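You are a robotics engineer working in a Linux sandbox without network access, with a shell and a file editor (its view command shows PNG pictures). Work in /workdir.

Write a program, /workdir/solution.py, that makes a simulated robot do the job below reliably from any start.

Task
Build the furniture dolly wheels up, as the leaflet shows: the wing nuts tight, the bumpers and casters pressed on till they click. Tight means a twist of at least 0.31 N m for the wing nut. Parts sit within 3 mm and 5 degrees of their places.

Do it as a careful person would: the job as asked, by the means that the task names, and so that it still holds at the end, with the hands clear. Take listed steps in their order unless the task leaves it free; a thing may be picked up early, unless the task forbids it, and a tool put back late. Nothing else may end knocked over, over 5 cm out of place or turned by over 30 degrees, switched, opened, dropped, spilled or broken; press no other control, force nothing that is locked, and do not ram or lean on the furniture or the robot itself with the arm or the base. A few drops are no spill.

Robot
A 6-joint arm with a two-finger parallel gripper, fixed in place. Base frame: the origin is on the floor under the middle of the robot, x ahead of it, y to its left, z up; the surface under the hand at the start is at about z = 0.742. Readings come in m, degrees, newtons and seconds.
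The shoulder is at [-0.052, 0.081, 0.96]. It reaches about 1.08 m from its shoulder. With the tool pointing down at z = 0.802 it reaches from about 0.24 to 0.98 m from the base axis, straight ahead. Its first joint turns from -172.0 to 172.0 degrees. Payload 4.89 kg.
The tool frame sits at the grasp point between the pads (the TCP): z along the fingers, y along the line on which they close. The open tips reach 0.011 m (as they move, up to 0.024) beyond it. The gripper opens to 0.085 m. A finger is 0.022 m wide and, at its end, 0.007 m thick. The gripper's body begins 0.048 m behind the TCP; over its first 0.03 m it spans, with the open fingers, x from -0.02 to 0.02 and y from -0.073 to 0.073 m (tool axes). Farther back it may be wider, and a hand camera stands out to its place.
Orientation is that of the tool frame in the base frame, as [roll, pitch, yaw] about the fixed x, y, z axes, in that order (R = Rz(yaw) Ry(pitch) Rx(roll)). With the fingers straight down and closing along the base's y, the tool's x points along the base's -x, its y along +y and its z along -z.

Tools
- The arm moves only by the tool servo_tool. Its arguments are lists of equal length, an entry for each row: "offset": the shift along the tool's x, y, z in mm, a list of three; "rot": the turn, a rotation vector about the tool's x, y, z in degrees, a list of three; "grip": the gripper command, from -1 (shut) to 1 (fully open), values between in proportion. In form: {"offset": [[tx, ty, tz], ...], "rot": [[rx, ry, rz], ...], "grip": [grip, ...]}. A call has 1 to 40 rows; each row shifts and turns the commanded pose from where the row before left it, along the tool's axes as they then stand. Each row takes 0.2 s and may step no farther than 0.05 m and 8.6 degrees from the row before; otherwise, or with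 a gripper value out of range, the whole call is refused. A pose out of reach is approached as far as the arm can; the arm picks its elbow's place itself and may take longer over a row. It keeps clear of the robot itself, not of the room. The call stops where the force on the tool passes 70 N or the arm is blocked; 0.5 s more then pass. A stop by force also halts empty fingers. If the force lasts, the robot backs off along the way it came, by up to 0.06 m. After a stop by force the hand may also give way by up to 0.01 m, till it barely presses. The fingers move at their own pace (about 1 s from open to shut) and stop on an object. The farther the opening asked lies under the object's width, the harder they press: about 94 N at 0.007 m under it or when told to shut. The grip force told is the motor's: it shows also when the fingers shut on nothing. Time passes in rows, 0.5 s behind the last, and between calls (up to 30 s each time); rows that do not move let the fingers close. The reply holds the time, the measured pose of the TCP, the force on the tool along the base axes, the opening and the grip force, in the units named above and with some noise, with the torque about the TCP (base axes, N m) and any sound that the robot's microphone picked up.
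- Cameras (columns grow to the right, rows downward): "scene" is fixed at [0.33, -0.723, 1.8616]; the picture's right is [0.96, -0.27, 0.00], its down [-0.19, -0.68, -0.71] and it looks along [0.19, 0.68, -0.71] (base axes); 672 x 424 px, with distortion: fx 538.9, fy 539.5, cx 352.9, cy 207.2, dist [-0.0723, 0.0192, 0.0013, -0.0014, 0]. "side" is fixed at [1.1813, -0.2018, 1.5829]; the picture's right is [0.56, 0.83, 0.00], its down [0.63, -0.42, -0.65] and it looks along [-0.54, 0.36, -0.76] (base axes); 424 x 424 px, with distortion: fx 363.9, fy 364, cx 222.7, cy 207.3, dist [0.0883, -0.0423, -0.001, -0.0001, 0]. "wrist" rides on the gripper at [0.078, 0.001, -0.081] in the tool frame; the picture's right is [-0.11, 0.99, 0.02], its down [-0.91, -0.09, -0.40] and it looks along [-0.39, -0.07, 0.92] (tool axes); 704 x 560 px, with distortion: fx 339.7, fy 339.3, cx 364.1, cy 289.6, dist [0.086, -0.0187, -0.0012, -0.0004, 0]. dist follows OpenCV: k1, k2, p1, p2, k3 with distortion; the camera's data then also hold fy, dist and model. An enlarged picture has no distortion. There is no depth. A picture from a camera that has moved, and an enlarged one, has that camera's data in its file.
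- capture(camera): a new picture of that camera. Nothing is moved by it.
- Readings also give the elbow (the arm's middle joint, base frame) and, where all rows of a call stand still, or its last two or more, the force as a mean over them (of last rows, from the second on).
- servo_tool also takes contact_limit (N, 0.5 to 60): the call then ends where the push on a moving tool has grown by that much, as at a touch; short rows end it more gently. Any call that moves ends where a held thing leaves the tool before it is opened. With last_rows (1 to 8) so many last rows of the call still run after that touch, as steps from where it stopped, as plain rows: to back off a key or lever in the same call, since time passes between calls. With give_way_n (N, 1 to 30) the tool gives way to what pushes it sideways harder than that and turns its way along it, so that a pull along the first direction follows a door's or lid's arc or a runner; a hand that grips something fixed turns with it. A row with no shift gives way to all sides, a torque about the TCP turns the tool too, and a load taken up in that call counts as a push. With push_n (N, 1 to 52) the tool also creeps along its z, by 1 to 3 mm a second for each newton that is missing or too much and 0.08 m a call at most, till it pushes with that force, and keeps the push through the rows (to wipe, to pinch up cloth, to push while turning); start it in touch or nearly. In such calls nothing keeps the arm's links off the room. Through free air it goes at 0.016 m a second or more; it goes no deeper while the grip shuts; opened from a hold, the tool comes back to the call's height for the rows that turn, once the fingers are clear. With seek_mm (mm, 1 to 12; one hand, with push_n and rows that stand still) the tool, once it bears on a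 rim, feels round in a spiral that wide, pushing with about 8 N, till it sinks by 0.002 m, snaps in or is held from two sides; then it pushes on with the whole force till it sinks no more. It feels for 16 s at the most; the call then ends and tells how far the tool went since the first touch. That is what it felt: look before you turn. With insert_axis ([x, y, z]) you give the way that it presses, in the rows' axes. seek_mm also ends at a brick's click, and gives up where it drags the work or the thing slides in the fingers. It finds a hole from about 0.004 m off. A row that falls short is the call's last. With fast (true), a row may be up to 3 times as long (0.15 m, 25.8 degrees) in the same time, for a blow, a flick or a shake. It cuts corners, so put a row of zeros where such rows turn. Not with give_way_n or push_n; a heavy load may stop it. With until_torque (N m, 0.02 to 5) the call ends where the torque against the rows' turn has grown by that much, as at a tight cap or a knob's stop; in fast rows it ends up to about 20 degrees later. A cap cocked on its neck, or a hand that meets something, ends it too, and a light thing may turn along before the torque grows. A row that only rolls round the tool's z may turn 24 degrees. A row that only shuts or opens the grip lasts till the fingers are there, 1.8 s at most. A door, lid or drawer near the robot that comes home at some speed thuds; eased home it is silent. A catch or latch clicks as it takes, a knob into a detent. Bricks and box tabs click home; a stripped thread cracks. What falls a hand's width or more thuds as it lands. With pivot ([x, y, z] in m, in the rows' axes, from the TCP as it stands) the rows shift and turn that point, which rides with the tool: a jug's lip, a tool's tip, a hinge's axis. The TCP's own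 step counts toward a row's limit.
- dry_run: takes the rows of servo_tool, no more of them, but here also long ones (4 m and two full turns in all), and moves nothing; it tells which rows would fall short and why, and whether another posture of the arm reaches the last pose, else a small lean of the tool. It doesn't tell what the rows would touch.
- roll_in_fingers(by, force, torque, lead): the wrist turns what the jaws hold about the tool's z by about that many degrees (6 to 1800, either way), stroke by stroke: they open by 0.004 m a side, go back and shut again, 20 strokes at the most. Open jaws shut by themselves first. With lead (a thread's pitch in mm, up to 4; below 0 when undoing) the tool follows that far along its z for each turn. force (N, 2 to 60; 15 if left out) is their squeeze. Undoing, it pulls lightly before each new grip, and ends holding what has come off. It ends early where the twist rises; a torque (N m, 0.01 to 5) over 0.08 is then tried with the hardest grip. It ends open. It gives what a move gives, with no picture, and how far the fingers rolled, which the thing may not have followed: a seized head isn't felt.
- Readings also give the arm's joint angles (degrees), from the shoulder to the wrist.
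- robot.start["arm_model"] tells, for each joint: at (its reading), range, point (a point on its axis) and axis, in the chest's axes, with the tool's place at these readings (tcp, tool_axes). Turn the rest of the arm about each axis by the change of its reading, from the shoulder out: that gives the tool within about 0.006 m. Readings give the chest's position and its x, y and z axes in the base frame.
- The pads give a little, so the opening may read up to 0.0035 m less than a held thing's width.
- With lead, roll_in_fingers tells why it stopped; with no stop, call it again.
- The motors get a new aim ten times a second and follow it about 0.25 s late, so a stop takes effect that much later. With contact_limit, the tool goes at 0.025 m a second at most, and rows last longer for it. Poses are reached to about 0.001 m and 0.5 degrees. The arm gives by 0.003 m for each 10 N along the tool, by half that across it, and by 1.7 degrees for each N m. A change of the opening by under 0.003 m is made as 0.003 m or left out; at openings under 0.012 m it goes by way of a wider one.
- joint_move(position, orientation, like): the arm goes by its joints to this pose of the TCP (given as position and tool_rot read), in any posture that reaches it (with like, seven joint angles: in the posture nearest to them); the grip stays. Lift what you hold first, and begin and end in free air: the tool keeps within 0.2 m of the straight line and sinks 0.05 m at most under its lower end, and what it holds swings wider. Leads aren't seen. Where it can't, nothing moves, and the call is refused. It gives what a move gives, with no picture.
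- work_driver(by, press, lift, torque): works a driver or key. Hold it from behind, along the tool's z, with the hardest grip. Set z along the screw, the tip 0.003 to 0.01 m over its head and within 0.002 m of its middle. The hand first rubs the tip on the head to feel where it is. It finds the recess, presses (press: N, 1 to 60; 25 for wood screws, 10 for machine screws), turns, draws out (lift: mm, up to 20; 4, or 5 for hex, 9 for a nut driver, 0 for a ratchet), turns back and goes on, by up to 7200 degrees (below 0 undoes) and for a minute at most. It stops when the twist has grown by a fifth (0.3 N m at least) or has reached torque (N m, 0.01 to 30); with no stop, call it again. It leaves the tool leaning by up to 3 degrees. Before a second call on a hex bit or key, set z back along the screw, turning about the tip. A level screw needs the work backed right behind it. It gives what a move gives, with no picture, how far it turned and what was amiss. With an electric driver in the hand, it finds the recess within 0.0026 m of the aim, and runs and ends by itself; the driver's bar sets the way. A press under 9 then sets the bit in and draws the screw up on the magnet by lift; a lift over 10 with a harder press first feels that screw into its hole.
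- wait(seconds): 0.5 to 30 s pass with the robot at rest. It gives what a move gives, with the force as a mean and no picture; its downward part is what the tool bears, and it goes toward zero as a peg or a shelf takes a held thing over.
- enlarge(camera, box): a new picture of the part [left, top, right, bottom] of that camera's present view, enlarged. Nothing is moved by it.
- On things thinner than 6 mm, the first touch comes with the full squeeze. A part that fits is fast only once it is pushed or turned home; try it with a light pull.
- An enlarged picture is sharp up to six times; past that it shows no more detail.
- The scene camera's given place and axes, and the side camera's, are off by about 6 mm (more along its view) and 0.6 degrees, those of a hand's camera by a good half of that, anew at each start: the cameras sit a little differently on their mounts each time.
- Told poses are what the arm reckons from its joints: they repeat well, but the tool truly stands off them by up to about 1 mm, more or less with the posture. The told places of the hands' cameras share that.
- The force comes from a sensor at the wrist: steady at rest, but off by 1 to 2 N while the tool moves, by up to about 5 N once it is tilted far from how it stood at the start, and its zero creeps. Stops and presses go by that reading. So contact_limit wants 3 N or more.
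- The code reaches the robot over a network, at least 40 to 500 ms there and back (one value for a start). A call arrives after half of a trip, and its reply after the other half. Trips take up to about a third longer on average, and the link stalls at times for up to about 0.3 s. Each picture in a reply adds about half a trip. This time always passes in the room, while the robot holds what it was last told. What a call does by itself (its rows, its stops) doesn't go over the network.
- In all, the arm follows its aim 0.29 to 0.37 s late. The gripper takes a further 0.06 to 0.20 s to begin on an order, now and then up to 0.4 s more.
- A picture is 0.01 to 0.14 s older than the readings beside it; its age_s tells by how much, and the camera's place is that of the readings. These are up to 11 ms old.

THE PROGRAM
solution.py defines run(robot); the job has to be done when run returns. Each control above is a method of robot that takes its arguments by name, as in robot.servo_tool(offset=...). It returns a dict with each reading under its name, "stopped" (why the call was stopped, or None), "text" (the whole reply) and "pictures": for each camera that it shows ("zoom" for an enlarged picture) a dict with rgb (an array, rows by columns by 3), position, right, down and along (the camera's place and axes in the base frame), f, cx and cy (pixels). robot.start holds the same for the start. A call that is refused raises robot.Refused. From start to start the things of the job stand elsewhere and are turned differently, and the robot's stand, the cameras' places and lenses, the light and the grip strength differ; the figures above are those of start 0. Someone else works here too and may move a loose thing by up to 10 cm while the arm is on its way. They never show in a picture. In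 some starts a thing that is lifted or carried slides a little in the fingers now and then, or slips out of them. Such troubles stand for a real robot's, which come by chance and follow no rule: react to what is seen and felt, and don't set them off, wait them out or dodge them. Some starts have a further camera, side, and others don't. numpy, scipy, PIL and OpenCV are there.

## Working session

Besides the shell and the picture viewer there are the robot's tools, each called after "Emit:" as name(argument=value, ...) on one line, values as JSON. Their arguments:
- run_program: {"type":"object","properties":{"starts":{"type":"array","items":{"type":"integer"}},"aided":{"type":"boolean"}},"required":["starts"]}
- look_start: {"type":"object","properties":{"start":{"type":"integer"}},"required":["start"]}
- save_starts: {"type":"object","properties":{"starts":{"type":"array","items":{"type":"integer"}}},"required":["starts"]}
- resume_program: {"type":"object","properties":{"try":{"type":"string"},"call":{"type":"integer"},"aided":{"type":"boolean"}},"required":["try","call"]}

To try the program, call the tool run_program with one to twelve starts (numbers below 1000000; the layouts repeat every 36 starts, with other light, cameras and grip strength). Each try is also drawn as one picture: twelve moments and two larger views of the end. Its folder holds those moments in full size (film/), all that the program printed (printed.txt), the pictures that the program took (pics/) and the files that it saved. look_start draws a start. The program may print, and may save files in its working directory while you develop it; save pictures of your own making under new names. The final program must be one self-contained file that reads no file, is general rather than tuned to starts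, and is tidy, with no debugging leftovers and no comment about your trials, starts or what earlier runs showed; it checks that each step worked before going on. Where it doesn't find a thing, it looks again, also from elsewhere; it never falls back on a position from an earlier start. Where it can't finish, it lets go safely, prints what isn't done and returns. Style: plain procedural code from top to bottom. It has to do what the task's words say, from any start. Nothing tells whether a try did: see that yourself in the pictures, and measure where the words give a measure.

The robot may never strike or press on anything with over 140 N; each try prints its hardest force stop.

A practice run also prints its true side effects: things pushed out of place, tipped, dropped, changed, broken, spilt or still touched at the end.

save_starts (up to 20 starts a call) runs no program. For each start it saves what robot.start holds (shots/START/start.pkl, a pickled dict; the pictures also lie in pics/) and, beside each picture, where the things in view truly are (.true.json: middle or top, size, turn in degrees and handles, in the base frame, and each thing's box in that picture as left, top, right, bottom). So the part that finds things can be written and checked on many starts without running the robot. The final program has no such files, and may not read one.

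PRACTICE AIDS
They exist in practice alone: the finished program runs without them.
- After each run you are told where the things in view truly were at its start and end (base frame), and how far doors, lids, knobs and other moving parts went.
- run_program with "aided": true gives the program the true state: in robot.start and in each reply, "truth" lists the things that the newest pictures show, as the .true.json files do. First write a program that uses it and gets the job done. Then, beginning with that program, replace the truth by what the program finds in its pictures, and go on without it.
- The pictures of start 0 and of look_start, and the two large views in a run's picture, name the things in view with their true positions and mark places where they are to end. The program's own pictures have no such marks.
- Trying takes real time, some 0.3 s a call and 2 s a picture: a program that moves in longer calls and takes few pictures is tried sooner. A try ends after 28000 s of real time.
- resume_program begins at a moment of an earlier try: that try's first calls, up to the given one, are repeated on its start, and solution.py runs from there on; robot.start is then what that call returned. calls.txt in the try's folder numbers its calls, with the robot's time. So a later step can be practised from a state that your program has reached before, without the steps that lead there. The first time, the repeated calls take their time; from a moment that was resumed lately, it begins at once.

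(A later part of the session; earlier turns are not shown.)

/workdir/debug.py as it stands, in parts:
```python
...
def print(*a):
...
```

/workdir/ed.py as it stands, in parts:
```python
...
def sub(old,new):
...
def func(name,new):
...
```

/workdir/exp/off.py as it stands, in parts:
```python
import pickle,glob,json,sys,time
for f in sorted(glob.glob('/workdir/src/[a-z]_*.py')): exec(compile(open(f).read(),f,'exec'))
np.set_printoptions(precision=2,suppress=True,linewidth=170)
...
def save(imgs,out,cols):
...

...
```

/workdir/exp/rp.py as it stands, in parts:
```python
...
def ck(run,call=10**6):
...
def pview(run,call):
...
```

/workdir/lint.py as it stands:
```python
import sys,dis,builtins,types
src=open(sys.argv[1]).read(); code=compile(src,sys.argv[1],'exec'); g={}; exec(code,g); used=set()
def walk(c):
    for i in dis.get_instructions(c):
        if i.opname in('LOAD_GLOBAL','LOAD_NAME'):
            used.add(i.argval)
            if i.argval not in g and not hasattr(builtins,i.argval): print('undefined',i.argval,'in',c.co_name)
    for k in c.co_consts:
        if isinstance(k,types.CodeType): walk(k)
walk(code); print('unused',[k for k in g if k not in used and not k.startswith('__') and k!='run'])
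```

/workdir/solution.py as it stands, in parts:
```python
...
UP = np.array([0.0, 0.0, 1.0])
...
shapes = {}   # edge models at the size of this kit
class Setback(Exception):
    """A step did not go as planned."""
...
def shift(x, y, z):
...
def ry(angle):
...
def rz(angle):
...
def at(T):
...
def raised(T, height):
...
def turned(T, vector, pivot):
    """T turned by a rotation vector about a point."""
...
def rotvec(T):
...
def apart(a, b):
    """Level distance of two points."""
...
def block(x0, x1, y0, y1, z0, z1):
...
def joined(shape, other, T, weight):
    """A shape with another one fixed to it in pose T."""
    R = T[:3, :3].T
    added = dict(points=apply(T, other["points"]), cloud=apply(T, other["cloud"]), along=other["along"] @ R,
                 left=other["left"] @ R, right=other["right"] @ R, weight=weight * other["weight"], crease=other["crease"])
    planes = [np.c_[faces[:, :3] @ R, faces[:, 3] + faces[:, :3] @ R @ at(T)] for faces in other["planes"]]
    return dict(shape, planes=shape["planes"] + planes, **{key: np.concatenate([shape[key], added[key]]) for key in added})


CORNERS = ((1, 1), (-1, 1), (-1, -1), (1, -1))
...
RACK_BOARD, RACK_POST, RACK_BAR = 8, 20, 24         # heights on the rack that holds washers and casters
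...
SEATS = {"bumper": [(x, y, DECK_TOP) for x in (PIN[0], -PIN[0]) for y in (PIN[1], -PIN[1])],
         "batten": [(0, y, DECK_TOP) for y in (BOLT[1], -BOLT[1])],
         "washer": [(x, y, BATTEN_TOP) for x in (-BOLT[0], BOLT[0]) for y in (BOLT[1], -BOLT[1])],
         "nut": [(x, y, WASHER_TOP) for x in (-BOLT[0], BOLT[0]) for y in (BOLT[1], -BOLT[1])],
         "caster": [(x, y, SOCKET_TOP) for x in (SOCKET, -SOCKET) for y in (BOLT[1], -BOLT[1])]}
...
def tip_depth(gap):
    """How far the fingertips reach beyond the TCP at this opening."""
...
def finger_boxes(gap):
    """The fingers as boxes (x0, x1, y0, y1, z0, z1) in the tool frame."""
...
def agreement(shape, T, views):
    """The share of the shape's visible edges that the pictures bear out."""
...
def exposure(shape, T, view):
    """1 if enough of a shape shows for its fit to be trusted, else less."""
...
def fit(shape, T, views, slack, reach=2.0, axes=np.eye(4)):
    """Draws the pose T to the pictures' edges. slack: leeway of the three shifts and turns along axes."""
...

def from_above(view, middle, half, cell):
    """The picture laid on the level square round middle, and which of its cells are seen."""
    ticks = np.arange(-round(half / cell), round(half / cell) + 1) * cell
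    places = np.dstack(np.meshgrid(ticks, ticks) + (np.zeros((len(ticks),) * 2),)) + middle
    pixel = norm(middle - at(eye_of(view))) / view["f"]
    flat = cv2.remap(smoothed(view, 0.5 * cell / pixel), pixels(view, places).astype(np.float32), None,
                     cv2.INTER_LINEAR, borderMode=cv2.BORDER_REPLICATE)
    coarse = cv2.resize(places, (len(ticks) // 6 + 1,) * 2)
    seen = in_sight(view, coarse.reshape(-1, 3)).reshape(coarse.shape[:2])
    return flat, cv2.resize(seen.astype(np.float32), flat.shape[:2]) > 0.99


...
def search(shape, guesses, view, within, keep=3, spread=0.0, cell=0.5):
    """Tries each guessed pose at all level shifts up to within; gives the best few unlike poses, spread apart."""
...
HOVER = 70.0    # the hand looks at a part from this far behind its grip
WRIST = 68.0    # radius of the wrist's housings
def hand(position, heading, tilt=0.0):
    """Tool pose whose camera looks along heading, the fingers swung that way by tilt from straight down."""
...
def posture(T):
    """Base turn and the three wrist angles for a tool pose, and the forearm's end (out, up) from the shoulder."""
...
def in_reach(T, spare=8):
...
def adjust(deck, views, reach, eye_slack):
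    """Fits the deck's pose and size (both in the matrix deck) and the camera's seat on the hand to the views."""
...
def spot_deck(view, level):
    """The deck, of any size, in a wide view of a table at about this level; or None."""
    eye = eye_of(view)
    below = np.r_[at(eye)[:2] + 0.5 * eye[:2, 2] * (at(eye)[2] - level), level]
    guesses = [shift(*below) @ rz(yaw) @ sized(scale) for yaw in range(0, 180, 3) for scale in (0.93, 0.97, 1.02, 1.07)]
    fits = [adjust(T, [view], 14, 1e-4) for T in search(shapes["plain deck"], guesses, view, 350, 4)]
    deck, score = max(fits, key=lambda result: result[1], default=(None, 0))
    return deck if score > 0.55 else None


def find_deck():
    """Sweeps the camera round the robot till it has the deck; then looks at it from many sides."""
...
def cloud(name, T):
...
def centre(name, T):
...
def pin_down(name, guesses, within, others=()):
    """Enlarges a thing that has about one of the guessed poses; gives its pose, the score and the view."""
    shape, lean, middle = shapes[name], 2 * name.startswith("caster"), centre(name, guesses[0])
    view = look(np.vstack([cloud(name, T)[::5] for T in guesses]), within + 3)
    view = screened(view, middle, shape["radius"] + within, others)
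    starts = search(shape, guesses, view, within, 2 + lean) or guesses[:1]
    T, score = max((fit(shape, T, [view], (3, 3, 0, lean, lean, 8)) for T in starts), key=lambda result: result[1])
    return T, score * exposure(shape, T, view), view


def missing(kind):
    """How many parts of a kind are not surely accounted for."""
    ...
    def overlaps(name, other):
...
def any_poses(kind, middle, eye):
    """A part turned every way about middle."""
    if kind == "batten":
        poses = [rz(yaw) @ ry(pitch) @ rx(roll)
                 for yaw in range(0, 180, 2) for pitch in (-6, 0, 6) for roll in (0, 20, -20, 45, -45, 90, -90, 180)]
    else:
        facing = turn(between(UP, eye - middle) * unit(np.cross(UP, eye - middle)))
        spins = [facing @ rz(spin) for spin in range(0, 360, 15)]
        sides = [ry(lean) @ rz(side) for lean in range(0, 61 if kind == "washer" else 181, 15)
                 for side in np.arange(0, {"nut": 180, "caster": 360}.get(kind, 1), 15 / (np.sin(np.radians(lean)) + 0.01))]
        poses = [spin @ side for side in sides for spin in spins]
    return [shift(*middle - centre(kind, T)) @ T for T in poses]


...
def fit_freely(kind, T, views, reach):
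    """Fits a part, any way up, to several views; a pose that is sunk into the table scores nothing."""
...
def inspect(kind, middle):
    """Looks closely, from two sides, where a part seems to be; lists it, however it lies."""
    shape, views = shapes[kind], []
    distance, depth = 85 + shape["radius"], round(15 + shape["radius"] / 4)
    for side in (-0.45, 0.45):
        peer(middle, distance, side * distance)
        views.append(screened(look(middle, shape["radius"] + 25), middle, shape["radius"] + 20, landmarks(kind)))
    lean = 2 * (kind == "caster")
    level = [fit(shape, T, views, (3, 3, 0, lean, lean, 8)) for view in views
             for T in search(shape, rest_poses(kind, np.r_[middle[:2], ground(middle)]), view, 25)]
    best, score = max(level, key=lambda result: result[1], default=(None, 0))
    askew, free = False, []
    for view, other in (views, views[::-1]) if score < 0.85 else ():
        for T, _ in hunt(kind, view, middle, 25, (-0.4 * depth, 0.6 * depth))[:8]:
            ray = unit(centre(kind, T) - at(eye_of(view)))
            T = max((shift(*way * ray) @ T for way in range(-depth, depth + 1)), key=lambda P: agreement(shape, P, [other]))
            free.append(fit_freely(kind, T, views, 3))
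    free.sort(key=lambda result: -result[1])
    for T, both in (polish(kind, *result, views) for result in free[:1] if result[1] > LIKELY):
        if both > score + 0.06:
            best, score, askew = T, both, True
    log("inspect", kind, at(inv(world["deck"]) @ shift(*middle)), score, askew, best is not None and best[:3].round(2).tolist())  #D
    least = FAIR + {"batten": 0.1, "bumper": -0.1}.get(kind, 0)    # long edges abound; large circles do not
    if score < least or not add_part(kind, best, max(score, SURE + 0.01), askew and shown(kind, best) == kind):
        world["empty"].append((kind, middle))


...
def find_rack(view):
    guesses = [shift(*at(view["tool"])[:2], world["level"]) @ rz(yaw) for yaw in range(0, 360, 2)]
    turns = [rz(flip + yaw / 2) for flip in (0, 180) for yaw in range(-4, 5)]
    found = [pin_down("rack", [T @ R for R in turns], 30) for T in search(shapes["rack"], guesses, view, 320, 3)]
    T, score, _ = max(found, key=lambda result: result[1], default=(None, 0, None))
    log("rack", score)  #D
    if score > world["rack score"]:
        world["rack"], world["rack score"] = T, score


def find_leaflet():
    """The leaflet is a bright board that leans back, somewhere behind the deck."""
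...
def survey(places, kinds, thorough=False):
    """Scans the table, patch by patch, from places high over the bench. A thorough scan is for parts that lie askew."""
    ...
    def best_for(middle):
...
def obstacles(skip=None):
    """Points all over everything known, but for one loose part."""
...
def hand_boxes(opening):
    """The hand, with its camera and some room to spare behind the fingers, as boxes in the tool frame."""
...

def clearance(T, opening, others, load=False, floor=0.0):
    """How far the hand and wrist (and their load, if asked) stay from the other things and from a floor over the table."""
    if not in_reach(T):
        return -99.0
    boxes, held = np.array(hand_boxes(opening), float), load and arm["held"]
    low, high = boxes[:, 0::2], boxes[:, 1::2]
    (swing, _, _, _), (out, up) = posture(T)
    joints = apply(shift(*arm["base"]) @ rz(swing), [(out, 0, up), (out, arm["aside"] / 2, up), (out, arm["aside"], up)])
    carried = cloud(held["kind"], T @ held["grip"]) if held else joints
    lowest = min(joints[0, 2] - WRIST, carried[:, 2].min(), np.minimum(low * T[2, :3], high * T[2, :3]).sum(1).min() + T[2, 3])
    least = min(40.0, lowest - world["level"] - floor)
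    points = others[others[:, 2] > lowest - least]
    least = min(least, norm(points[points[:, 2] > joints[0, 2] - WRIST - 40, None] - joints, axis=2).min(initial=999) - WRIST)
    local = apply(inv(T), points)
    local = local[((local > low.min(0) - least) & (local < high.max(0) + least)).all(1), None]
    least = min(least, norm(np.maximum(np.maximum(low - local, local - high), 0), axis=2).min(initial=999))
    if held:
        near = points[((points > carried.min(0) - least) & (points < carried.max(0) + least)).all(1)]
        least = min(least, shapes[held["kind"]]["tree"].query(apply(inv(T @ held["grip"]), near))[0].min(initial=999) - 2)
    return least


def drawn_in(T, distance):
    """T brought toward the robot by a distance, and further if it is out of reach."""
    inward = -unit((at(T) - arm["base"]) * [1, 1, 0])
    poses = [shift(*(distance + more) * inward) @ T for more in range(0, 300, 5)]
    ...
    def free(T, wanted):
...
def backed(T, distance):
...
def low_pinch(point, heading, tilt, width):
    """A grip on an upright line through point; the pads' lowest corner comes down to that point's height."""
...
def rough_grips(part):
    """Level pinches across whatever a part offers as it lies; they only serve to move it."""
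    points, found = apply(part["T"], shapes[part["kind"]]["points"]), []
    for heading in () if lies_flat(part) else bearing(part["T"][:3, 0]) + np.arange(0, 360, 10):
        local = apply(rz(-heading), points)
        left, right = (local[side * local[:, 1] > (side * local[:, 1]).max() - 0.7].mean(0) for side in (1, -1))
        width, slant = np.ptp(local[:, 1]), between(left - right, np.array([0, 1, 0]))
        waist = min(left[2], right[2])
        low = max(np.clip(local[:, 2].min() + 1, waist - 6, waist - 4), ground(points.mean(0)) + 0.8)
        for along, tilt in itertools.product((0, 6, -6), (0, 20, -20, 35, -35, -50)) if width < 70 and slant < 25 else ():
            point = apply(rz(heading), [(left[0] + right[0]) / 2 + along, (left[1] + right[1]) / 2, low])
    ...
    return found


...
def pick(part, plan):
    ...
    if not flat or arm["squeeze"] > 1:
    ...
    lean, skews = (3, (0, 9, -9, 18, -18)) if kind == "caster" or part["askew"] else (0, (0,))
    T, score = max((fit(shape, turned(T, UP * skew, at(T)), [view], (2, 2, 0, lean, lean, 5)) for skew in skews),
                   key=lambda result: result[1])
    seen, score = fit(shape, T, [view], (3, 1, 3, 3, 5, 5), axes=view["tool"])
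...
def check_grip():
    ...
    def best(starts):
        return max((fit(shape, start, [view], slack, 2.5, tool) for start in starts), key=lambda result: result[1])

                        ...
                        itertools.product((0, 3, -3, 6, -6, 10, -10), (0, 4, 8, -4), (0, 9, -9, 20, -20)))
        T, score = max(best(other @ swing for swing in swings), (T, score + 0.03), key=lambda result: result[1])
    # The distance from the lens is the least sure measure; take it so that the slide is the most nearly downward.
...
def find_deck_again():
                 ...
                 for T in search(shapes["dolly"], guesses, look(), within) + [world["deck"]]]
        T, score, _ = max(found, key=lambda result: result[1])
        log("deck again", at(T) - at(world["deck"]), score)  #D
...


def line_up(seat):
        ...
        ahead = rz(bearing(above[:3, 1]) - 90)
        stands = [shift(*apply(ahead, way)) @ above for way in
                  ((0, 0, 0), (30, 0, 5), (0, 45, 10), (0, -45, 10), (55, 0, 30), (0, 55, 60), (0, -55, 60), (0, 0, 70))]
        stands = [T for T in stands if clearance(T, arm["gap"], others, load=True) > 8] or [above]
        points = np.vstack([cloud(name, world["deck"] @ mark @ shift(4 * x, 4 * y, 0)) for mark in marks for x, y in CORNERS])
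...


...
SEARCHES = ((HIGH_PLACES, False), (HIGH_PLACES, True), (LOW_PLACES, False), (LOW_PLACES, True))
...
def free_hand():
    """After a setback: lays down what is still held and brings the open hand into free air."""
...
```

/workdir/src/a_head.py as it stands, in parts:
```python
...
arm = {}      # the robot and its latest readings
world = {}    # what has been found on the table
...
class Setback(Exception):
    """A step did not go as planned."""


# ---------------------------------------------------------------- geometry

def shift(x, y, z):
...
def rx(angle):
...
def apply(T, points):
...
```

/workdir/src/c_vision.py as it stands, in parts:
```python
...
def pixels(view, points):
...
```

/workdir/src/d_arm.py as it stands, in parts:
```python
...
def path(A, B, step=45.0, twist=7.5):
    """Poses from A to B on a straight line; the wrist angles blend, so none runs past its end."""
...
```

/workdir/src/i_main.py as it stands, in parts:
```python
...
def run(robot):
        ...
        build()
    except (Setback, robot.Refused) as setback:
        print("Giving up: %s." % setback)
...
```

```bash
cd /workdir && for f in src/*.py; do grep -v '#D$' $f | awk -v f=$f 'length>120{print f": "length": "$0}'; done; cat debug.py; cat ed.py
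```

```text
src/b_models.py: 123:     rings = [np.broadcast_to(stack[0].mean(0), stack[0].shape), *stack, np.broadcast_to(stack[-1].mean(0), stack[0].shape)]
src/b_models.py: 123:                  left=other["left"] @ R, right=other["right"] @ R, weight=weight * other["weight"], crease=other["crease"])
src/b_models.py: 123:     return dict(shape, planes=shape["planes"] + planes, **{key: np.concatenate([shape[key], added[key]]) for key in added})
src/b_models.py: 127:     add("rack", [(block(-107, 92, -154, 154, 0, RACK_BOARD), (0.3, 1)), (block(-107, -47, -154, 154, 8, RACK_BAR), (0.2, 0.7))]
src/b_models.py: 121:     return [np.c_[axes, np.array(box) * axes.sum(1) + 1.5] for box in finger_boxes(gap) + [(-38, 38, -45, 45, -90, -63)]]
src/c_vision.py: 128:         if not crowded and all(gap >= spread and (gap > 8 * cell or norm((T - B)[:3, :3]) > 0.6) for gap, B in zip(gaps, best)):
src/d_arm.py: 121:     angles = swing, np.arctan2(-back[2], -back @ out), np.arcsin(z @ left), np.arctan2(-back @ T[:3, 1], back @ T[:3, 0])
src/f_survey.py: 122:         return min(apart(cloud(name, other), centre(kind, T)).min(), apart(cloud(kind, T), centre(name, other)).min()) < 6
src/f_survey.py: 125:     taken = any((name != "batten" or kind == name) and overlaps(name, world["deck"] @ seat) for name, seat in world["built"])
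src/f_survey.py: 124:                  for side in np.arange(0, {"nut": 180, "caster": 360}.get(kind, 1), 15 / (np.sin(np.radians(lean)) + 0.01))]
src/f_survey.py: 121:     return T, score * (cloud(kind, T)[:, 2].min() > world["level"] - 4) * max(exposure(shape, T, view) for view in views)
src/f_survey.py: 129:         T, score = max([(T, score)] + [fit_freely(kind, T @ hop, views, size / 5) for hop in hops], key=lambda result: result[1])
src/f_survey.py: 124:             T = max((shift(*way * ray) @ T for way in range(-depth, depth + 1)), key=lambda P: agreement(shape, P, [other]))
src/f_survey.py: 134:     patches = [(middle, best_for(middle)) for middle in at(world["deck"]) + np.mgrid[-900:901:150, -900:901:150, 0:1].reshape(3, -1).T
src/f_survey.py: 128:             wanted, middle = [kind for kind in sought if kind in kinds and missing(kind) > 0], np.r_[middle[:2], world["level"]]
src/g_plan.py: 123:     """How far the hand and wrist (and their load, if asked) stay from the other things and from a floor over the table."""
src/g_plan.py: 121:     joints = apply(shift(*arm["base"]) @ rz(swing), [(out, 0, up), (out, arm["aside"] / 2, up), (out, arm["aside"], up)])
src/g_plan.py: 127:     lowest = min(joints[0, 2] - WRIST, carried[:, 2].min(), np.minimum(low * T[2, :3], high * T[2, :3]).sum(1).min() + T[2, 3])
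src/g_plan.py: 126:     least = min(least, norm(points[points[:, 2] > joints[0, 2] - WRIST - 40, None] - joints, axis=2).min(initial=999) - WRIST)
src/g_plan.py: 122:         least = min(least, shapes[held["kind"]]["tree"].query(apply(inv(T @ held["grip"]), near))[0].min(initial=999) - 2)
src/g_plan.py: 136:     ways = sorted(itertools.product((0, 120), (0, 120), (-999, 0, 25, 55, 90, 140, 220, 320)), key=lambda w: sum(w[:2]) + max(w[2], -1))
src/g_plan.py: 132:     return min([here + 4] + [clearance(P, opening, others) for P in (raised(T, 5), raised(T, 25), backed(T, 30), backed(T, HOVER))])
src/g_plan.py: 132:     return hand(apply(shift(*point) @ rz(heading), [-side * corner, 0, 0]), heading, tilt) @ shift(-11 * side, 0, -tip_depth(width))
src/g_plan.py: 123:         return [(low_pinch([0, 0, 3], heading, tilt, 44 * s), 44 * s, 0, True) for heading, tilt in product(around, tilts)]
src/g_plan.py: 126:         return [(turned(low_pinch([x, 0, 5], heading, tilt, width), [roll, 0, 0], 12 * s * UP), width, abs(x) / 15, roll == 0)
src/g_plan.py: 122:     if lies_flat(part):    # only the pads' corners catch its rim, and not just anywhere: each try takes it at a new place
src/g_plan.py: 122:         return [(pinch([0, 0, 0], heading, tilt, 30 * s, 4), 30 * s, 0, True) for heading, tilt in product(around, tilts)]
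src/g_plan.py: 121:     by_disc = [(side @ rx(lean) @ pinch([0.5 + abs(lean) / 13, 0, 0], heading, tilt, 32 * s, 7 - abs(lean) / 10), 32 * s,
src/g_plan.py: 126:     by_stem = [(side @ rx(lean) @ pinch([14 + 0.3 * tilt * (heading == 0), 0, 0], heading, tilt, 10 * s, 5), 10 * s, 2, False)
src/g_plan.py: 122:         for along, tilt in itertools.product((0, 6, -6), (0, 20, -20, 35, -35, -50)) if width < 70 and slant < 25 else ():
src/g_plan.py: 129:             found.append((inv(part["T"]) @ low_pinch(point, heading, tilt, width), width, 3 + slant / 5 + abs(along) / 2, False))
src/g_plan.py: 121:             best = dict(cost=cost, grip=grip, width=width, opening=width + spare, room=room, seat=goal if fits else None)
src/h_work.py: 122:     if arm["squeeze"] < 2 or not (2 if plan["seat"] is None and kind != "washer" else width - 4) < arm["gap"] < width + 3:
src/h_work.py: 125:     if norm(centre(kind, seen) - centre(kind, held["seen"])) > 0.7 or norm(rotvec(slide)) > (0.4 if kind == "batten" else 2):
src/h_work.py: 121:     return [seat for seat in seats if not any(name == kind and apart(at(T), at(seat)) < 5 for name, T in world["built"])]
src/h_work.py: 121:                   ((0, 0, 0), (30, 0, 5), (0, 45, 10), (0, -45, 10), (55, 0, 30), (0, 55, 60), (0, -55, 60), (0, 0, 70))]
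src/h_work.py: 126:         points = np.vstack([cloud(name, world["deck"] @ mark @ shift(4 * x, 4 * y, 0)) for mark in marks for x, y in CORNERS])
src/i_main.py: 121:     """The part to move next and the plan for it: one that is in the way, else one of the kind; looks again for those."""


import pickle, time, builtins, traceback
RESUME = None
DBG = dict(calls=0, file=None, t0=time.time())
def log(*a):
    np.set_printoptions(precision=1, suppress=True, linewidth=200)
    if DBG["file"] is None: DBG["file"] = open("log.txt", "w")
    builtins.print("%d %.0fs" % (DBG["calls"], arm.get("clock", 0)), *[round(float(x), 2) if isinstance(x, (float, np.floating)) else x for x in a], flush=True, file=DBG["file"])
def print(*a):
    log("##", *a)
    if not a[0].startswith("Trying"): builtins.print(DBG["calls"], DBG.get("setbacks", 0), a[0][:44], flush=True); return
    DBG["setbacks"] = DBG.get("setbacks", 0) + 1
    if DBG["setbacks"] == LIMIT: raise Setback("debug limit")
LIMIT = 22
class Counted:
    def __init__(s, robot): s.r = robot; s.start = robot.start; s.Refused = robot.Refused
    def __getattr__(s, name):
        def call(**k):
            reply = DBG["reply"] = getattr(s.r, name)(**k); DBG["calls"] += 1
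            return reply
        return call
def checkpoint():
    log("checkpoint", "real %.0f cpu %.0f" % (time.time() - DBG["t0"], time.process_time()))
    pickle.dump(dict(arm={k: v for k, v in arm.items() if k != "robot"} | dict(lens=dict(arm["lens"], rgb=np.zeros(arm["lens"]["rgb"].shape[:2] + (0,)))), world=world, calls=DBG["calls"]), open("ck%d.pkl" % DBG["calls"], "wb"))
_run = run
def run(robot):
    global wake, explore
    if RESUME:
        def wake(robot):
            d = pickle.load(open(RESUME, "rb")); arm.update(clicked=False); arm.update(d["arm"], robot=robot); world.update(d["world"]); DBG["calls"] = d["calls"]
            build_shapes(world["scale"]); upgrade()
        def explore(): pass
    try:
        _run(Counted(robot))
    except Exception:
        log(traceback.format_exc()); raise
    finally:
        checkpoint()

def upgrade():
    for k, v in {"tried": [], "rack score": 0.7, "bench": world["deck"]}.items(): world.setdefault(k, v)
    for p in world["loose"]: p.setdefault("askew", False)
    if "lost" in world and not isinstance(world["lost"], tuple): world["lost"] = next(k for k in SEATS if free_seats(k)), world["lost"]
    world.setdefault("tight", False)
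    world.setdefault("empty", [])
    built, world["built"] = world["built"], []
    for k, T in built: add_built(k, T)

DROPS = {}
_travel = travel
def travel(T):
    held = arm["held"]
    rng = DBG.setdefault("rng", np.random.default_rng(int(abs(world["level"]) * 1e6) % 100000))
    if held and DROPS.get(held["kind"], 0) > 0 and rng.random() < 0.6:
        stops = route(arm["aim"], T, obstacles())
        if stops:
            DROPS[held["kind"]] -= 1
            poses = [arm["aim"]]
            for S in stops: poses += path(poses[-1], S) + [S]
            k = max(2, int(len(poses) * rng.random() ** 0.6))
            rows = (poses + poses[-1:] * 2)[1:k + 2]
            arm["held"] = None
            send(rows, [arm["opening"]] * (len(rows) - 2) + [held["width"] + 8] * 2)
            world["lost"] = held["kind"], at(arm["T"] @ held["grip"])
            log("FORCED", held["kind"], apply(inv(world["deck"]), world["lost"][1]))
            raise Setback("forced drop " + held["kind"])
    _travel(T)

UNTIL = 10 ** 9
_checkpoint = checkpoint
def checkpoint():
    _checkpoint()
    if DBG["calls"] > UNTIL and not DBG.get("over"): DBG["over"] = 1; raise Setback("debug end")
import glob
def sub(old,new):
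    hits=[f for f in sorted(glob.glob('/workdir/src/*.py')) if old in open(f).read()]
    assert len(hits)==1 and open(hits[0]).read().count(old)==1,(hits,old)
    s=open(hits[0]).read(); open(hits[0],'w').write(s.replace(old,new))
def func(name,new):
    import re
    for f in sorted(glob.glob('/workdir/src/*.py')):
        s=open(f).read(); m=re.search(r'^def %s\(.*?(?=\n\n\n|\n*\Z)'%name,s,re.S|re.M)
        if m:
            t=s[:m.start()]+new.strip('\n')+s[m.end():]
            open(f,'w').write(re.sub(r'\n{4,}','\n\n\n',t).rstrip('\n')+'\n'); return
    raise KeyError(name)
```

```bash
cd /workdir && ls runs/043_start36/ runs/043_start36/pics | head -50; sed -n 1,40p runs/043_start36/calls.txt | cut -c1-110
```

```text
runs/043_start36/:
calls.txt
ck172.pkl
ck204.pkl
ck236.pkl
ck268.pkl
ck300.pkl
ck304.pkl
ck330.pkl
ck352.pkl
ck373.pkl
ck394.pkl
ck415.pkl
ck436.pkl
ck497.pkl
ck558.pkl
ck619.pkl
ck680.pkl
ck706.pkl
ck732.pkl
ck758.pkl
ck800.pkl
film
film.png
log.txt
pics
printed.txt
solution.py

runs/043_start36/pics:
000_scene.json
000_scene.png
000_side.json
000_side.png
000_wrist.json
000_wrist.png
003_zoom.json
003_zoom.png
006_zoom.json
006_zoom.png
008_zoom.json
008_zoom.png
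011_zoom.json
011_zoom.png
014_zoom.json
014_zoom.png
015_zoom.json
015_zoom.png
017_zoom.json
017_zoom.png
1 1.8 s servo_tool
2 3.2 s servo_tool
3 3.3 s enlarge
4 6.7 s servo_tool
5 6.8 s enlarge
6 10.3 s servo_tool
7 10.4 s enlarge
8 13.1 s servo_tool
9 13.2 s enlarge
10 18.3 s servo_tool
11 18.4 s enlarge
12 18.5 s enlarge
13 22.4 s servo_tool
14 22.5 s enlarge
15 22.6 s enlarge
16 26.4 s servo_tool
17 26.5 s enlarge
18 26.6 s enlarge
19 30.4 s servo_tool
20 30.5 s enlarge
21 30.6 s enlarge
22 33.7 s servo_tool
23 33.8 s enlarge
24 33.9 s enlarge
25 37.4 s servo_tool
26 37.5 s enlarge
27 37.6 s enlarge
28 42.1 s servo_tool
29 42.2 s enlarge
30 44.5 s servo_tool
31 44.6 s enlarge
32 47.7 s servo_tool
33 50.0 s servo_tool
34 50.1 s enlarge
35 50.6 s enlarge
36 50.8 s enlarge
37 51.0 s enlarge
38 51.3 s enlarge
39 51.6 s enlarge
40 51.8 s enlarge
```

```bash
cd /workdir && cat pm.py; cat exp/rp.py | head -40
```

```text
import sys; exec(open('/workdir/exp/rp.py').read())
# pm.py cols scale run call call ... [run call ...]
cols,sc=int(sys.argv[1]),float(sys.argv[2]); ims=[]
for a in sys.argv[3:]:
    if '_' in a: run=a; M=picmap(run); continue
    cs=[c for c in M if int(a.split('-')[0])<=c<=int(a.split('-')[-1])]
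    for c in cs:
        im=cv2.resize(cv2.imread(M[c])[...,::-1],None,fx=sc,fy=sc,interpolation=cv2.INTER_AREA); cv2.putText(im,f'{run[4:]} {c}',(4,14),0,0.5,(255,255,0),1); ims.append(im)
save(ims,'/workdir/v/a.png',cols)
exec(open('/workdir/exp/off.py').read())
import os,re
def log(*a): print(*a)
def picmap(run):
    R=f'/workdir/runs/{run}'
    calls=[int(l.split()[0]) for l in open(R+'/calls.txt') if 'enlarge' in l]
    files=sorted(glob.glob(R+'/pics/*_zoom.png'),key=lambda f:int(os.path.basename(f).split('_')[0]))
    return dict(zip(calls[len(calls)-len(files):],files))
def ck(run,call=10**6):
    cs=sorted(int(re.findall(r'ck(\d+)',f)[0]) for f in glob.glob(f'/workdir/runs/{run}/ck*.pkl')); c=max([c for c in cs if c<=call] or cs[:1])
    d=pickle.load(open(f'/workdir/runs/{run}/ck{c}.pkl','rb')); arm.clear(); world.clear(); arm.update(d['arm']); world.update(d['world']); build_shapes(world['scale']); upgrade(); return c
def picture(run,call):
    f=picmap(run)[call]; p=json.load(open(f[:-3]+'json')); p['rgb']=cv2.imread(f)[...,::-1].copy(); return p
def pview(run,call):
    p=picture(run,call); return sight(told_pose(p)@inv(arm['mount']),p)
```

```bash
cd /workdir && cat > exp/t30.py <<'E'
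exec(open('/workdir/exp/rp.py').read())
import sys
ims=[]
for run in sorted(os.path.basename(d) for d in glob.glob('/workdir/runs/%s_*'%sys.argv[1])):
    ck(run,0); arm['held']=None; arm['gap']=85
    v=pview(run,29)
    xs,zs=np.meshgrid(np.linspace(-215,215,430),np.linspace(302,-5,307))
    P=apply(world['leaflet']@rx(-29),np.dstack([xs,0*xs,zs]))
    im=cv2.remap(v['rgb'],pixels(v,P).astype(np.float32),None,cv2.INTER_CUBIC)
    cv2.putText(im,run[4:],(300,14),0,0.5,(255,0,0),1); ims.append(im)
save(ims,'/workdir/v/a.png',4)
E
python3 exp/t30.py 043
```

```text
Traceback (most recent call last):
  File "/workdir/exp/t30.py", line 6, in <module>
    v=pview(run,29)
  File "<string>", line 15, in pview
  File "<string>", line 13, in picture
KeyError: 29
```

View /workdir/v/a.png

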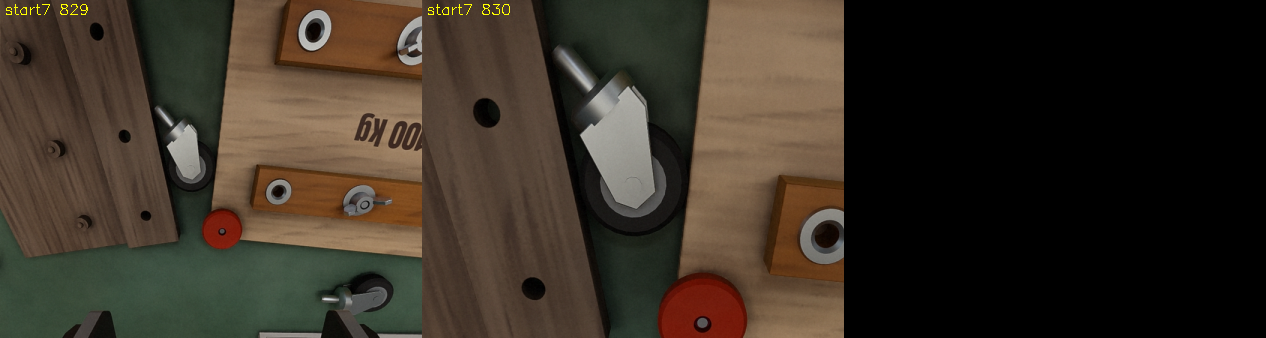

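```bash
cd /workdir && sed -i "s/    v=pview(run,29)/    c=[int(l.split()[0]) for l in open(f'\/workdir\/runs\/{run}\/log.txt') if ' leaflet ' in l][0]; v=pview(run,c)/" exp/t30.py && python3 exp/t30.py 043
```

```text
(no output)
```

View /workdir/v/a.png

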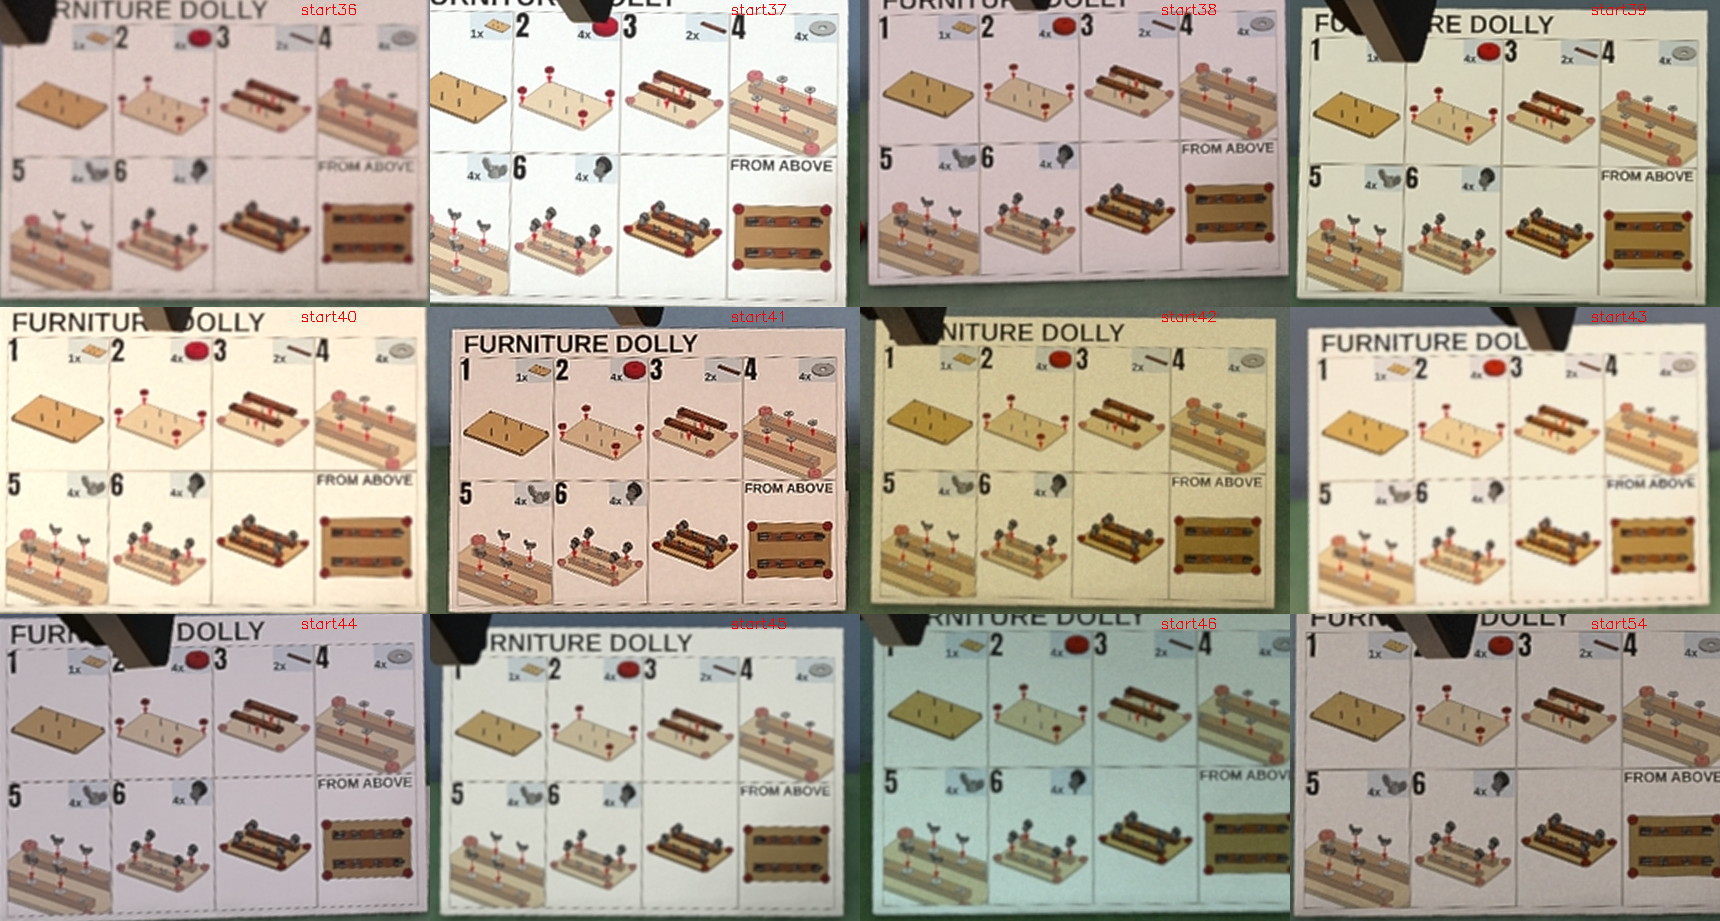

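```bash
cd /workdir && cp -r src src_043 && cat > exp/e40.py <<'E'
import sys; sys.path.insert(0,'/workdir')
from ed import *
sub('''    rings = [np.broadcast_to(stack[0].mean(0), stack[0].shape), *stack, np.broadcast_to(stack[-1].mean(0), stack[0].shape)]
    points = []
''','''    bottom, top = (np.broadcast_to(ring.mean(0), ring.shape) for ring in (stack[0], stack[-1]))
    rings, points = [bottom, *stack, top], []
''')
sub('''    added = dict(points=apply(T, other["points"]), cloud=apply(T, other["cloud"]), along=other["along"] @ R,
                 left=other["left"] @ R, right=other["right"] @ R, weight=weight * other["weight"], crease=other["crease"])
''','''    added = dict(points=apply(T, other["points"]), cloud=apply(T, other["cloud"]),
                 along=other["along"] @ R, left=other["left"] @ R, right=other["right"] @ R,
                 weight=weight * other["weight"], crease=other["crease"])
''')
sub('''    return dict(shape, planes=shape["planes"] + planes, **{key: np.concatenate([shape[key], added[key]]) for key in added})
''','''    both = {key: np.concatenate([shape[key], added[key]]) for key in added}
    return dict(shape, planes=shape["planes"] + planes, **both)
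''')
sub('''(0.3, 1)), (block(-107, -47, -154, 154, 8, RACK_BAR), (0.2, 0.7))]''','''(0.3, 1)),
                 (block(-107, -47, -154, 154, RACK_BOARD, RACK_BAR), (0.2, 0.7))]''')
sub('''    return [np.c_[axes, np.array(box) * axes.sum(1) + 1.5] for box in finger_boxes(gap) + [(-38, 38, -45, 45, -90, -63)]]
''','''    palm = (-38, 38, -45, 45, -90, -63)
    return [np.c_[axes, np.array(box) * axes.sum(1) + 1.5] for box in finger_boxes(gap) + [palm]]
''')
sub('''        if not crowded and all(gap >= spread and (gap > 8 * cell or norm((T - B)[:3, :3]) > 0.6) for gap, B in zip(gaps, best)):
''','''        unlike = all(gap >= spread and (gap > 8 * cell or norm((T - B)[:3, :3]) > 0.6) for gap, B in zip(gaps, best))
        if unlike and not crowded:
''')
sub('''    angles = swing, np.arctan2(-back[2], -back @ out), np.arcsin(z @ left), np.arctan2(-back @ T[:3, 1], back @ T[:3, 0])
    return np.degrees(angles), np.array([end @ out, end[2]])
''','''    pitch, roll = np.arctan2(-back[2], -back @ out), np.arctan2(-back @ T[:3, 1], back @ T[:3, 0])
    return np.degrees([swing, pitch, np.arcsin(z @ left), roll]), np.array([end @ out, end[2]])
''')
sub('''        return min(apart(cloud(name, other), centre(kind, T)).min(), apart(cloud(kind, T), centre(name, other)).min()) < 6
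''','''        return min(apart(cloud(name, other), centre(kind, T)).min(),
                   apart(cloud(kind, T), centre(name, other)).min()) < 6
''')
sub('''overlaps(name, world["deck"] @ seat) for name, seat in world["built"])''','''overlaps(name, world["deck"] @ seat)
                for name, seat in world["built"])''')
sub('''        sides = [ry(lean) @ rz(side) for lean in range(0, 61 if kind == "washer" else 181, 15)
                 for side in np.arange(0, {"nut": 180, "caster": 360}.get(kind, 1), 15 / (np.sin(np.radians(lean)) + 0.01))]
''','''        period = {"nut": 180, "caster": 360}.get(kind, 1)
        sides = [ry(lean) @ rz(side) for lean in range(0, 61 if kind == "washer" else 181, 15)
                 for side in np.arange(0, period, 15 / (np.sin(np.radians(lean)) + 0.01))]
''')
sub('''    return T, score * (cloud(kind, T)[:, 2].min() > world["level"] - 4) * max(exposure(shape, T, view) for view in views)
''','''    sunk = cloud(kind, T)[:, 2].min() <= world["level"] - 4
    return T, 0 if sunk else score * max(exposure(shape, T, view) for view in views)
''')
sub('''def from_above(''','''def best_fit(fits, default=(None, 0)):
    """Of results that begin with a pose and its score, the one with the highest score."""
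    return max(fits, key=lambda result: result[1], default=default)


def from_above(''')
sub('''max([(T, score)] + [fit_freely(kind, T @ hop, views, size / 5) for hop in hops], key=lambda result: result[1])''','''best_fit([(T, score)] + [fit_freely(kind, T @ hop, views, size / 5) for hop in hops])''')
sub('''    fits = [adjust(T, [view], 14, 1e-4) for T in search(shapes["plain deck"], guesses, view, 350, 4)]
    deck, score = max(fits, key=lambda result: result[1], default=(None, 0))
''','''    deck, score = best_fit(adjust(T, [view], 14, 1e-4) for T in search(shapes["plain deck"], guesses, view, 350, 4))
''')
sub('''max((fit(shape, T, [view], (3, 3, 0, lean, lean, 8)) for T in starts), key=lambda result: result[1])''','''best_fit(fit(shape, T, [view], (3, 3, 0, lean, lean, 8)) for T in starts)''')
sub('''max(level, key=lambda result: result[1], default=(None, 0))''','''best_fit(level)''')
sub('''max(found, key=lambda result: result[1], default=(None, 0, None))''','''best_fit(found, (None, 0, None))''')
sub('''max((fit(shape, turned(T, UP * skew, at(T)), [view], (2, 2, 0, lean, lean, 5)) for skew in skews),
                   key=lambda result: result[1])''','''best_fit(fit(shape, turned(T, UP * skew, at(T)), [view], (2, 2, 0, lean, lean, 5)) for skew in skews)''')
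sub('''max((fit(shape, start, [view], slack, 2.5, tool) for start in starts), key=lambda result: result[1])''','''best_fit(fit(shape, start, [view], slack, 2.5, tool) for start in starts)''')
sub('''max(best(other @ swing for swing in swings), (T, score + 0.03), key=lambda result: result[1])''','''best_fit([best(other @ swing for swing in swings), (T, score + 0.03)])''')
sub('''max(found, key=lambda result: result[1])''','''best_fit(found)''')
sub('''            T = max((shift(*way * ray) @ T for way in range(-depth, depth + 1)), key=lambda P: agreement(shape, P, [other]))
            free.append(fit_freely(kind, T, views, 3))
''','''            on_ray = [shift(*way * ray) @ T for way in range(-depth, depth + 1)]
            free.append(fit_freely(kind, max(on_ray, key=lambda P: agreement(shape, P, [other])), views, 3))
''')
sub('''    patches = [(middle, best_for(middle)) for middle in at(world["deck"]) + np.mgrid[-900:901:150, -900:901:150, 0:1].reshape(3, -1).T
''','''    grid = at(world["deck"]) + np.mgrid[-900:901:150, -900:901:150, 0:1].reshape(3, -1).T
    patches = [(middle, best_for(middle)) for middle in grid
''')
sub('''            wanted, middle = [kind for kind in sought if kind in kinds and missing(kind) > 0], np.r_[middle[:2], world["level"]]
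''','''            middle = np.r_[middle[:2], world["level"]]
            wanted = [kind for kind in sought if kind in kinds and missing(kind) > 0]
''')
func('clearance','''
def clearance(T, opening, others, load=False, floor=0.0):
    """How far hand and wrist (and their load, if asked) stay from the other things and from a floor over the table."""
    if not in_reach(T):
        return -99.0
    boxes, held = np.array(hand_boxes(opening), float), load and arm["held"]
    low, high = boxes[:, 0::2], boxes[:, 1::2]
    (swing, _, _, _), (out, up) = posture(T)
    joints = apply(shift(*arm["base"]) @ rz(swing), [(out, share * arm["aside"], up) for share in (0, 0.5, 1)])
    carried = cloud(held["kind"], T @ held["grip"]) if held else joints
    bottom = np.minimum(low * T[2, :3], high * T[2, :3]).sum(1).min() + T[2, 3]
    lowest = min(joints[0, 2] - WRIST, carried[:, 2].min(), bottom)
    least = min(40.0, lowest - world["level"] - floor)
    points = others[others[:, 2] > lowest - least]
    tall = points[points[:, 2] > joints[0, 2] - WRIST - 40]
    least = min(least, norm(tall[:, None] - joints, axis=2).min(initial=999) - WRIST)
    local = apply(inv(T), points)
    local = local[((local > low.min(0) - least) & (local < high.max(0) + least)).all(1), None]
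    least = min(least, norm(np.maximum(np.maximum(low - local, local - high), 0), axis=2).min(initial=999))
    if held:
        near = points[((points > carried.min(0) - least) & (points < carried.max(0) + least)).all(1)]
        gaps = shapes[held["kind"]]["tree"].query(apply(inv(T @ held["grip"]), near))[0]
        least = min(least, gaps.min(initial=999) - 2)
    return least
''')
sub('''    ways = sorted(itertools.product((0, 120), (0, 120), (-999, 0, 25, 55, 90, 140, 220, 320)), key=lambda w: sum(w[:2]) + max(w[2], -1))
''','''    ways = sorted(itertools.product((0, 120), (0, 120), (-np.inf, 0, 25, 55, 90, 140, 220, 320)),
                  key=lambda way: sum(way[:2]) + max(way[2], -1))
''')
sub('''    return min([here + 4] + [clearance(P, opening, others) for P in (raised(T, 5), raised(T, 25), backed(T, 30), backed(T, HOVER))])
''','''    approach = raised(T, 5), raised(T, 25), backed(T, 30), backed(T, HOVER)
    return min([here + 4] + [clearance(P, opening, others) for P in approach])
''')
sub('''    return hand(apply(shift(*point) @ rz(heading), [-side * corner, 0, 0]), heading, tilt) @ shift(-11 * side, 0, -tip_depth(width))
''','''    foot = apply(shift(*point) @ rz(heading), [-side * corner, 0, 0])
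    return hand(foot, heading, tilt) @ shift(-11 * side, 0, -tip_depth(width))
''')
sub('''44 * s, 0, True) for heading, tilt in product(around, tilts)]''','''44 * s, 0, True)
                for heading, tilt in product(around, tilts)]''')
sub('''30 * s, 0, True) for heading, tilt in product(around, tilts)]''','''30 * s, 0, True)
                for heading, tilt in product(around, tilts)]''')
sub('''12 * s * UP), width, abs(x) / 15, roll == 0)''','''12 * s * UP),
                 width, abs(x) / 15, roll == 0)''')
sub('''# only the pads' corners catch its rim, and not just anywhere: each try takes it at a new place''','''# only the pads' corners catch its rim; after a miss they take it at a new place''')
sub('''32 * s, 7 - abs(lean) / 10), 32 * s,
                abs(lean) / 10, False)''','''32 * s, 7 - abs(lean) / 10),
                32 * s, abs(lean) / 10, False)''')
sub('''10 * s, 5), 10 * s, 2, False)''','''10 * s, 5),
                10 * s, 2, False)''')
sub('''        for along, tilt in itertools.product((0, 6, -6), (0, 20, -20, 35, -35, -50)) if width < 70 and slant < 25 else ():
''','''        for along, tilt in itertools.product((0, 6, -6), (0, 20, -20, 35, -35, -50)):
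''')
sub('''        waist = min(left[2], right[2])
''','''        if width >= 70 or slant >= 25:
            continue
        waist = min(left[2], right[2])
''')
sub('''            found.append((inv(part["T"]) @ low_pinch(point, heading, tilt, width), width, 3 + slant / 5 + abs(along) / 2, False))
''','''            grip = inv(part["T"]) @ low_pinch(point, heading, tilt, width)
            found.append((grip, width, 3 + slant / 5 + abs(along) / 2, False))
''')
sub('''opening=width + spare, room=room, seat=goal if fits else None)''','''opening=width + spare, seat=goal if fits else None)
            best["room"] = room  #D''')
sub('''    if arm["squeeze"] < 2 or not (2 if plan["seat"] is None and kind != "washer" else width - 4) < arm["gap"] < width + 3:
''','''    narrowest = 2 if plan["seat"] is None and kind != "washer" else width - 4
    if arm["squeeze"] < 2 or not narrowest < arm["gap"] < width + 3:
''')
sub('''    if norm(centre(kind, seen) - centre(kind, held["seen"])) > 0.7 or norm(rotvec(slide)) > (0.4 if kind == "batten" else 2):
''','''    shifted = norm(centre(kind, seen) - centre(kind, held["seen"])) > 0.7
    if shifted or norm(rotvec(slide)) > (0.4 if kind == "batten" else 2):
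''')
sub('''    return [seat for seat in seats if not any(name == kind and apart(at(T), at(seat)) < 5 for name, T in world["built"])]
''','''    filled = [at(T) for name, T in world["built"] if name == kind]
    return [seat for seat in seats if all(apart(place, at(seat)) >= 5 for place in filled)]
''')
sub('''        stands = [shift(*apply(ahead, way)) @ above for way in
                  ((0, 0, 0), (30, 0, 5), (0, 45, 10), (0, -45, 10), (55, 0, 30), (0, 55, 60), (0, -55, 60), (0, 0, 70))]
''','''        steps = (0, 0, 0), (30, 0, 5), (0, 45, 10), (0, -45, 10), (55, 0, 30), (0, 55, 60), (0, -55, 60), (0, 0, 70)
        stands = [shift(*apply(ahead, step)) @ above for step in steps]
''')
sub('''shift(4 * x, 4 * y, 0)) for mark in marks for x, y in CORNERS])''','''shift(4 * x, 4 * y, 0))
                            for mark in marks for x, y in CORNERS])''')
sub('''"""The part to move next and the plan for it: one that is in the way, else one of the kind; looks again for those."""''','''"""The part to move next and the plan for it: one that is in the way, else one of the kind. Searches if need be."""''')
func('explore','''
def explore():
    if not find_deck():
        raise Setback("the deck is not to be seen")
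    find_leaflet()
    for places, thorough in SEARCHES[:2]:
        try:
            survey(places, list(SEATS), thorough)
        except Setback as setback:
            print("Trying again: %s." % setback)
            free_hand()
    world["table"] = cv2.convexHull(obstacles()[:, :2].astype(np.float32))
''')
E
python3 exp/e40.py && cat > mk.sh <<'E'
#!/bin/bash
# mk.sh [checkpoint] : debug build;  mk.sh final : final build
cd /workdir
python3 - "$1" <<'P'
import sys,glob
parts=[open(f).read().strip('\n') for f in sorted(glob.glob('src/[a-z]_*.py'))]
s='\n\n\n'.join(parts)+'\n'
if sys.argv[1]=='final': s=''.join(l for l in s.splitlines(True) if not l.rstrip().endswith('#D'))
else:
    s+=open('debug.py').read()
    if sys.argv[1]: s=s.replace('\nRESUME = None',"\nRESUME = '/workdir/%s'"%sys.argv[1])
open('solution.py','w').write(s)
P
python3 lint.py solution.py; wc -l solution.py
E
./mk.sh final; awk 'length>120' solution.py; python3 -m pyflakes solution.py 2>&1 | head; python3 -m pycodestyle --max-line-length=120 solution.py 2>&1 | head; python3 -c "import solution"; grep -n "log(\|checkpoint" solution.py
```

```text
unused []
1911 solution.py
python3.13: No module named pyflakes
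python3.13: No module named pycodestyle
1030:    brightness = [np.log(smoothed(view, 1.2)[..., 0]) for view in views]
```

```bash
cd /workdir && cat > exp/e41.py <<'E'
import sys; sys.path.insert(0,'/workdir')
from ed import *
sub('''    """A step did not go as planned."""
''','''    """A step did not go as planned."""


MISHAPS = (Setback, ValueError, cv2.error)    # the last two come from a fit that breaks down on a poor picture
''')
s=open('/workdir/src/i_main.py').read()
s=s.replace('except Setback as setback:','except MISHAPS as setback:').replace('except (Setback, robot.Refused) as setback:','except (*MISHAPS, robot.Refused) as setback:')
open('/workdir/src/i_main.py','w').write(s)
E
python3 exp/e41.py && grep -n "except" src/*.py && ./mk.sh
```

```text
src/i_main.py:87:    except Setback:
src/i_main.py:104:        except MISHAPS as setback:
src/i_main.py:120:            except MISHAPS as setback:
src/i_main.py:132:    except (*MISHAPS, robot.Refused) as setback:
src/i_main.py:138:    except (*MISHAPS, robot.Refused) as setback:
unused []
2018 solution.py
```

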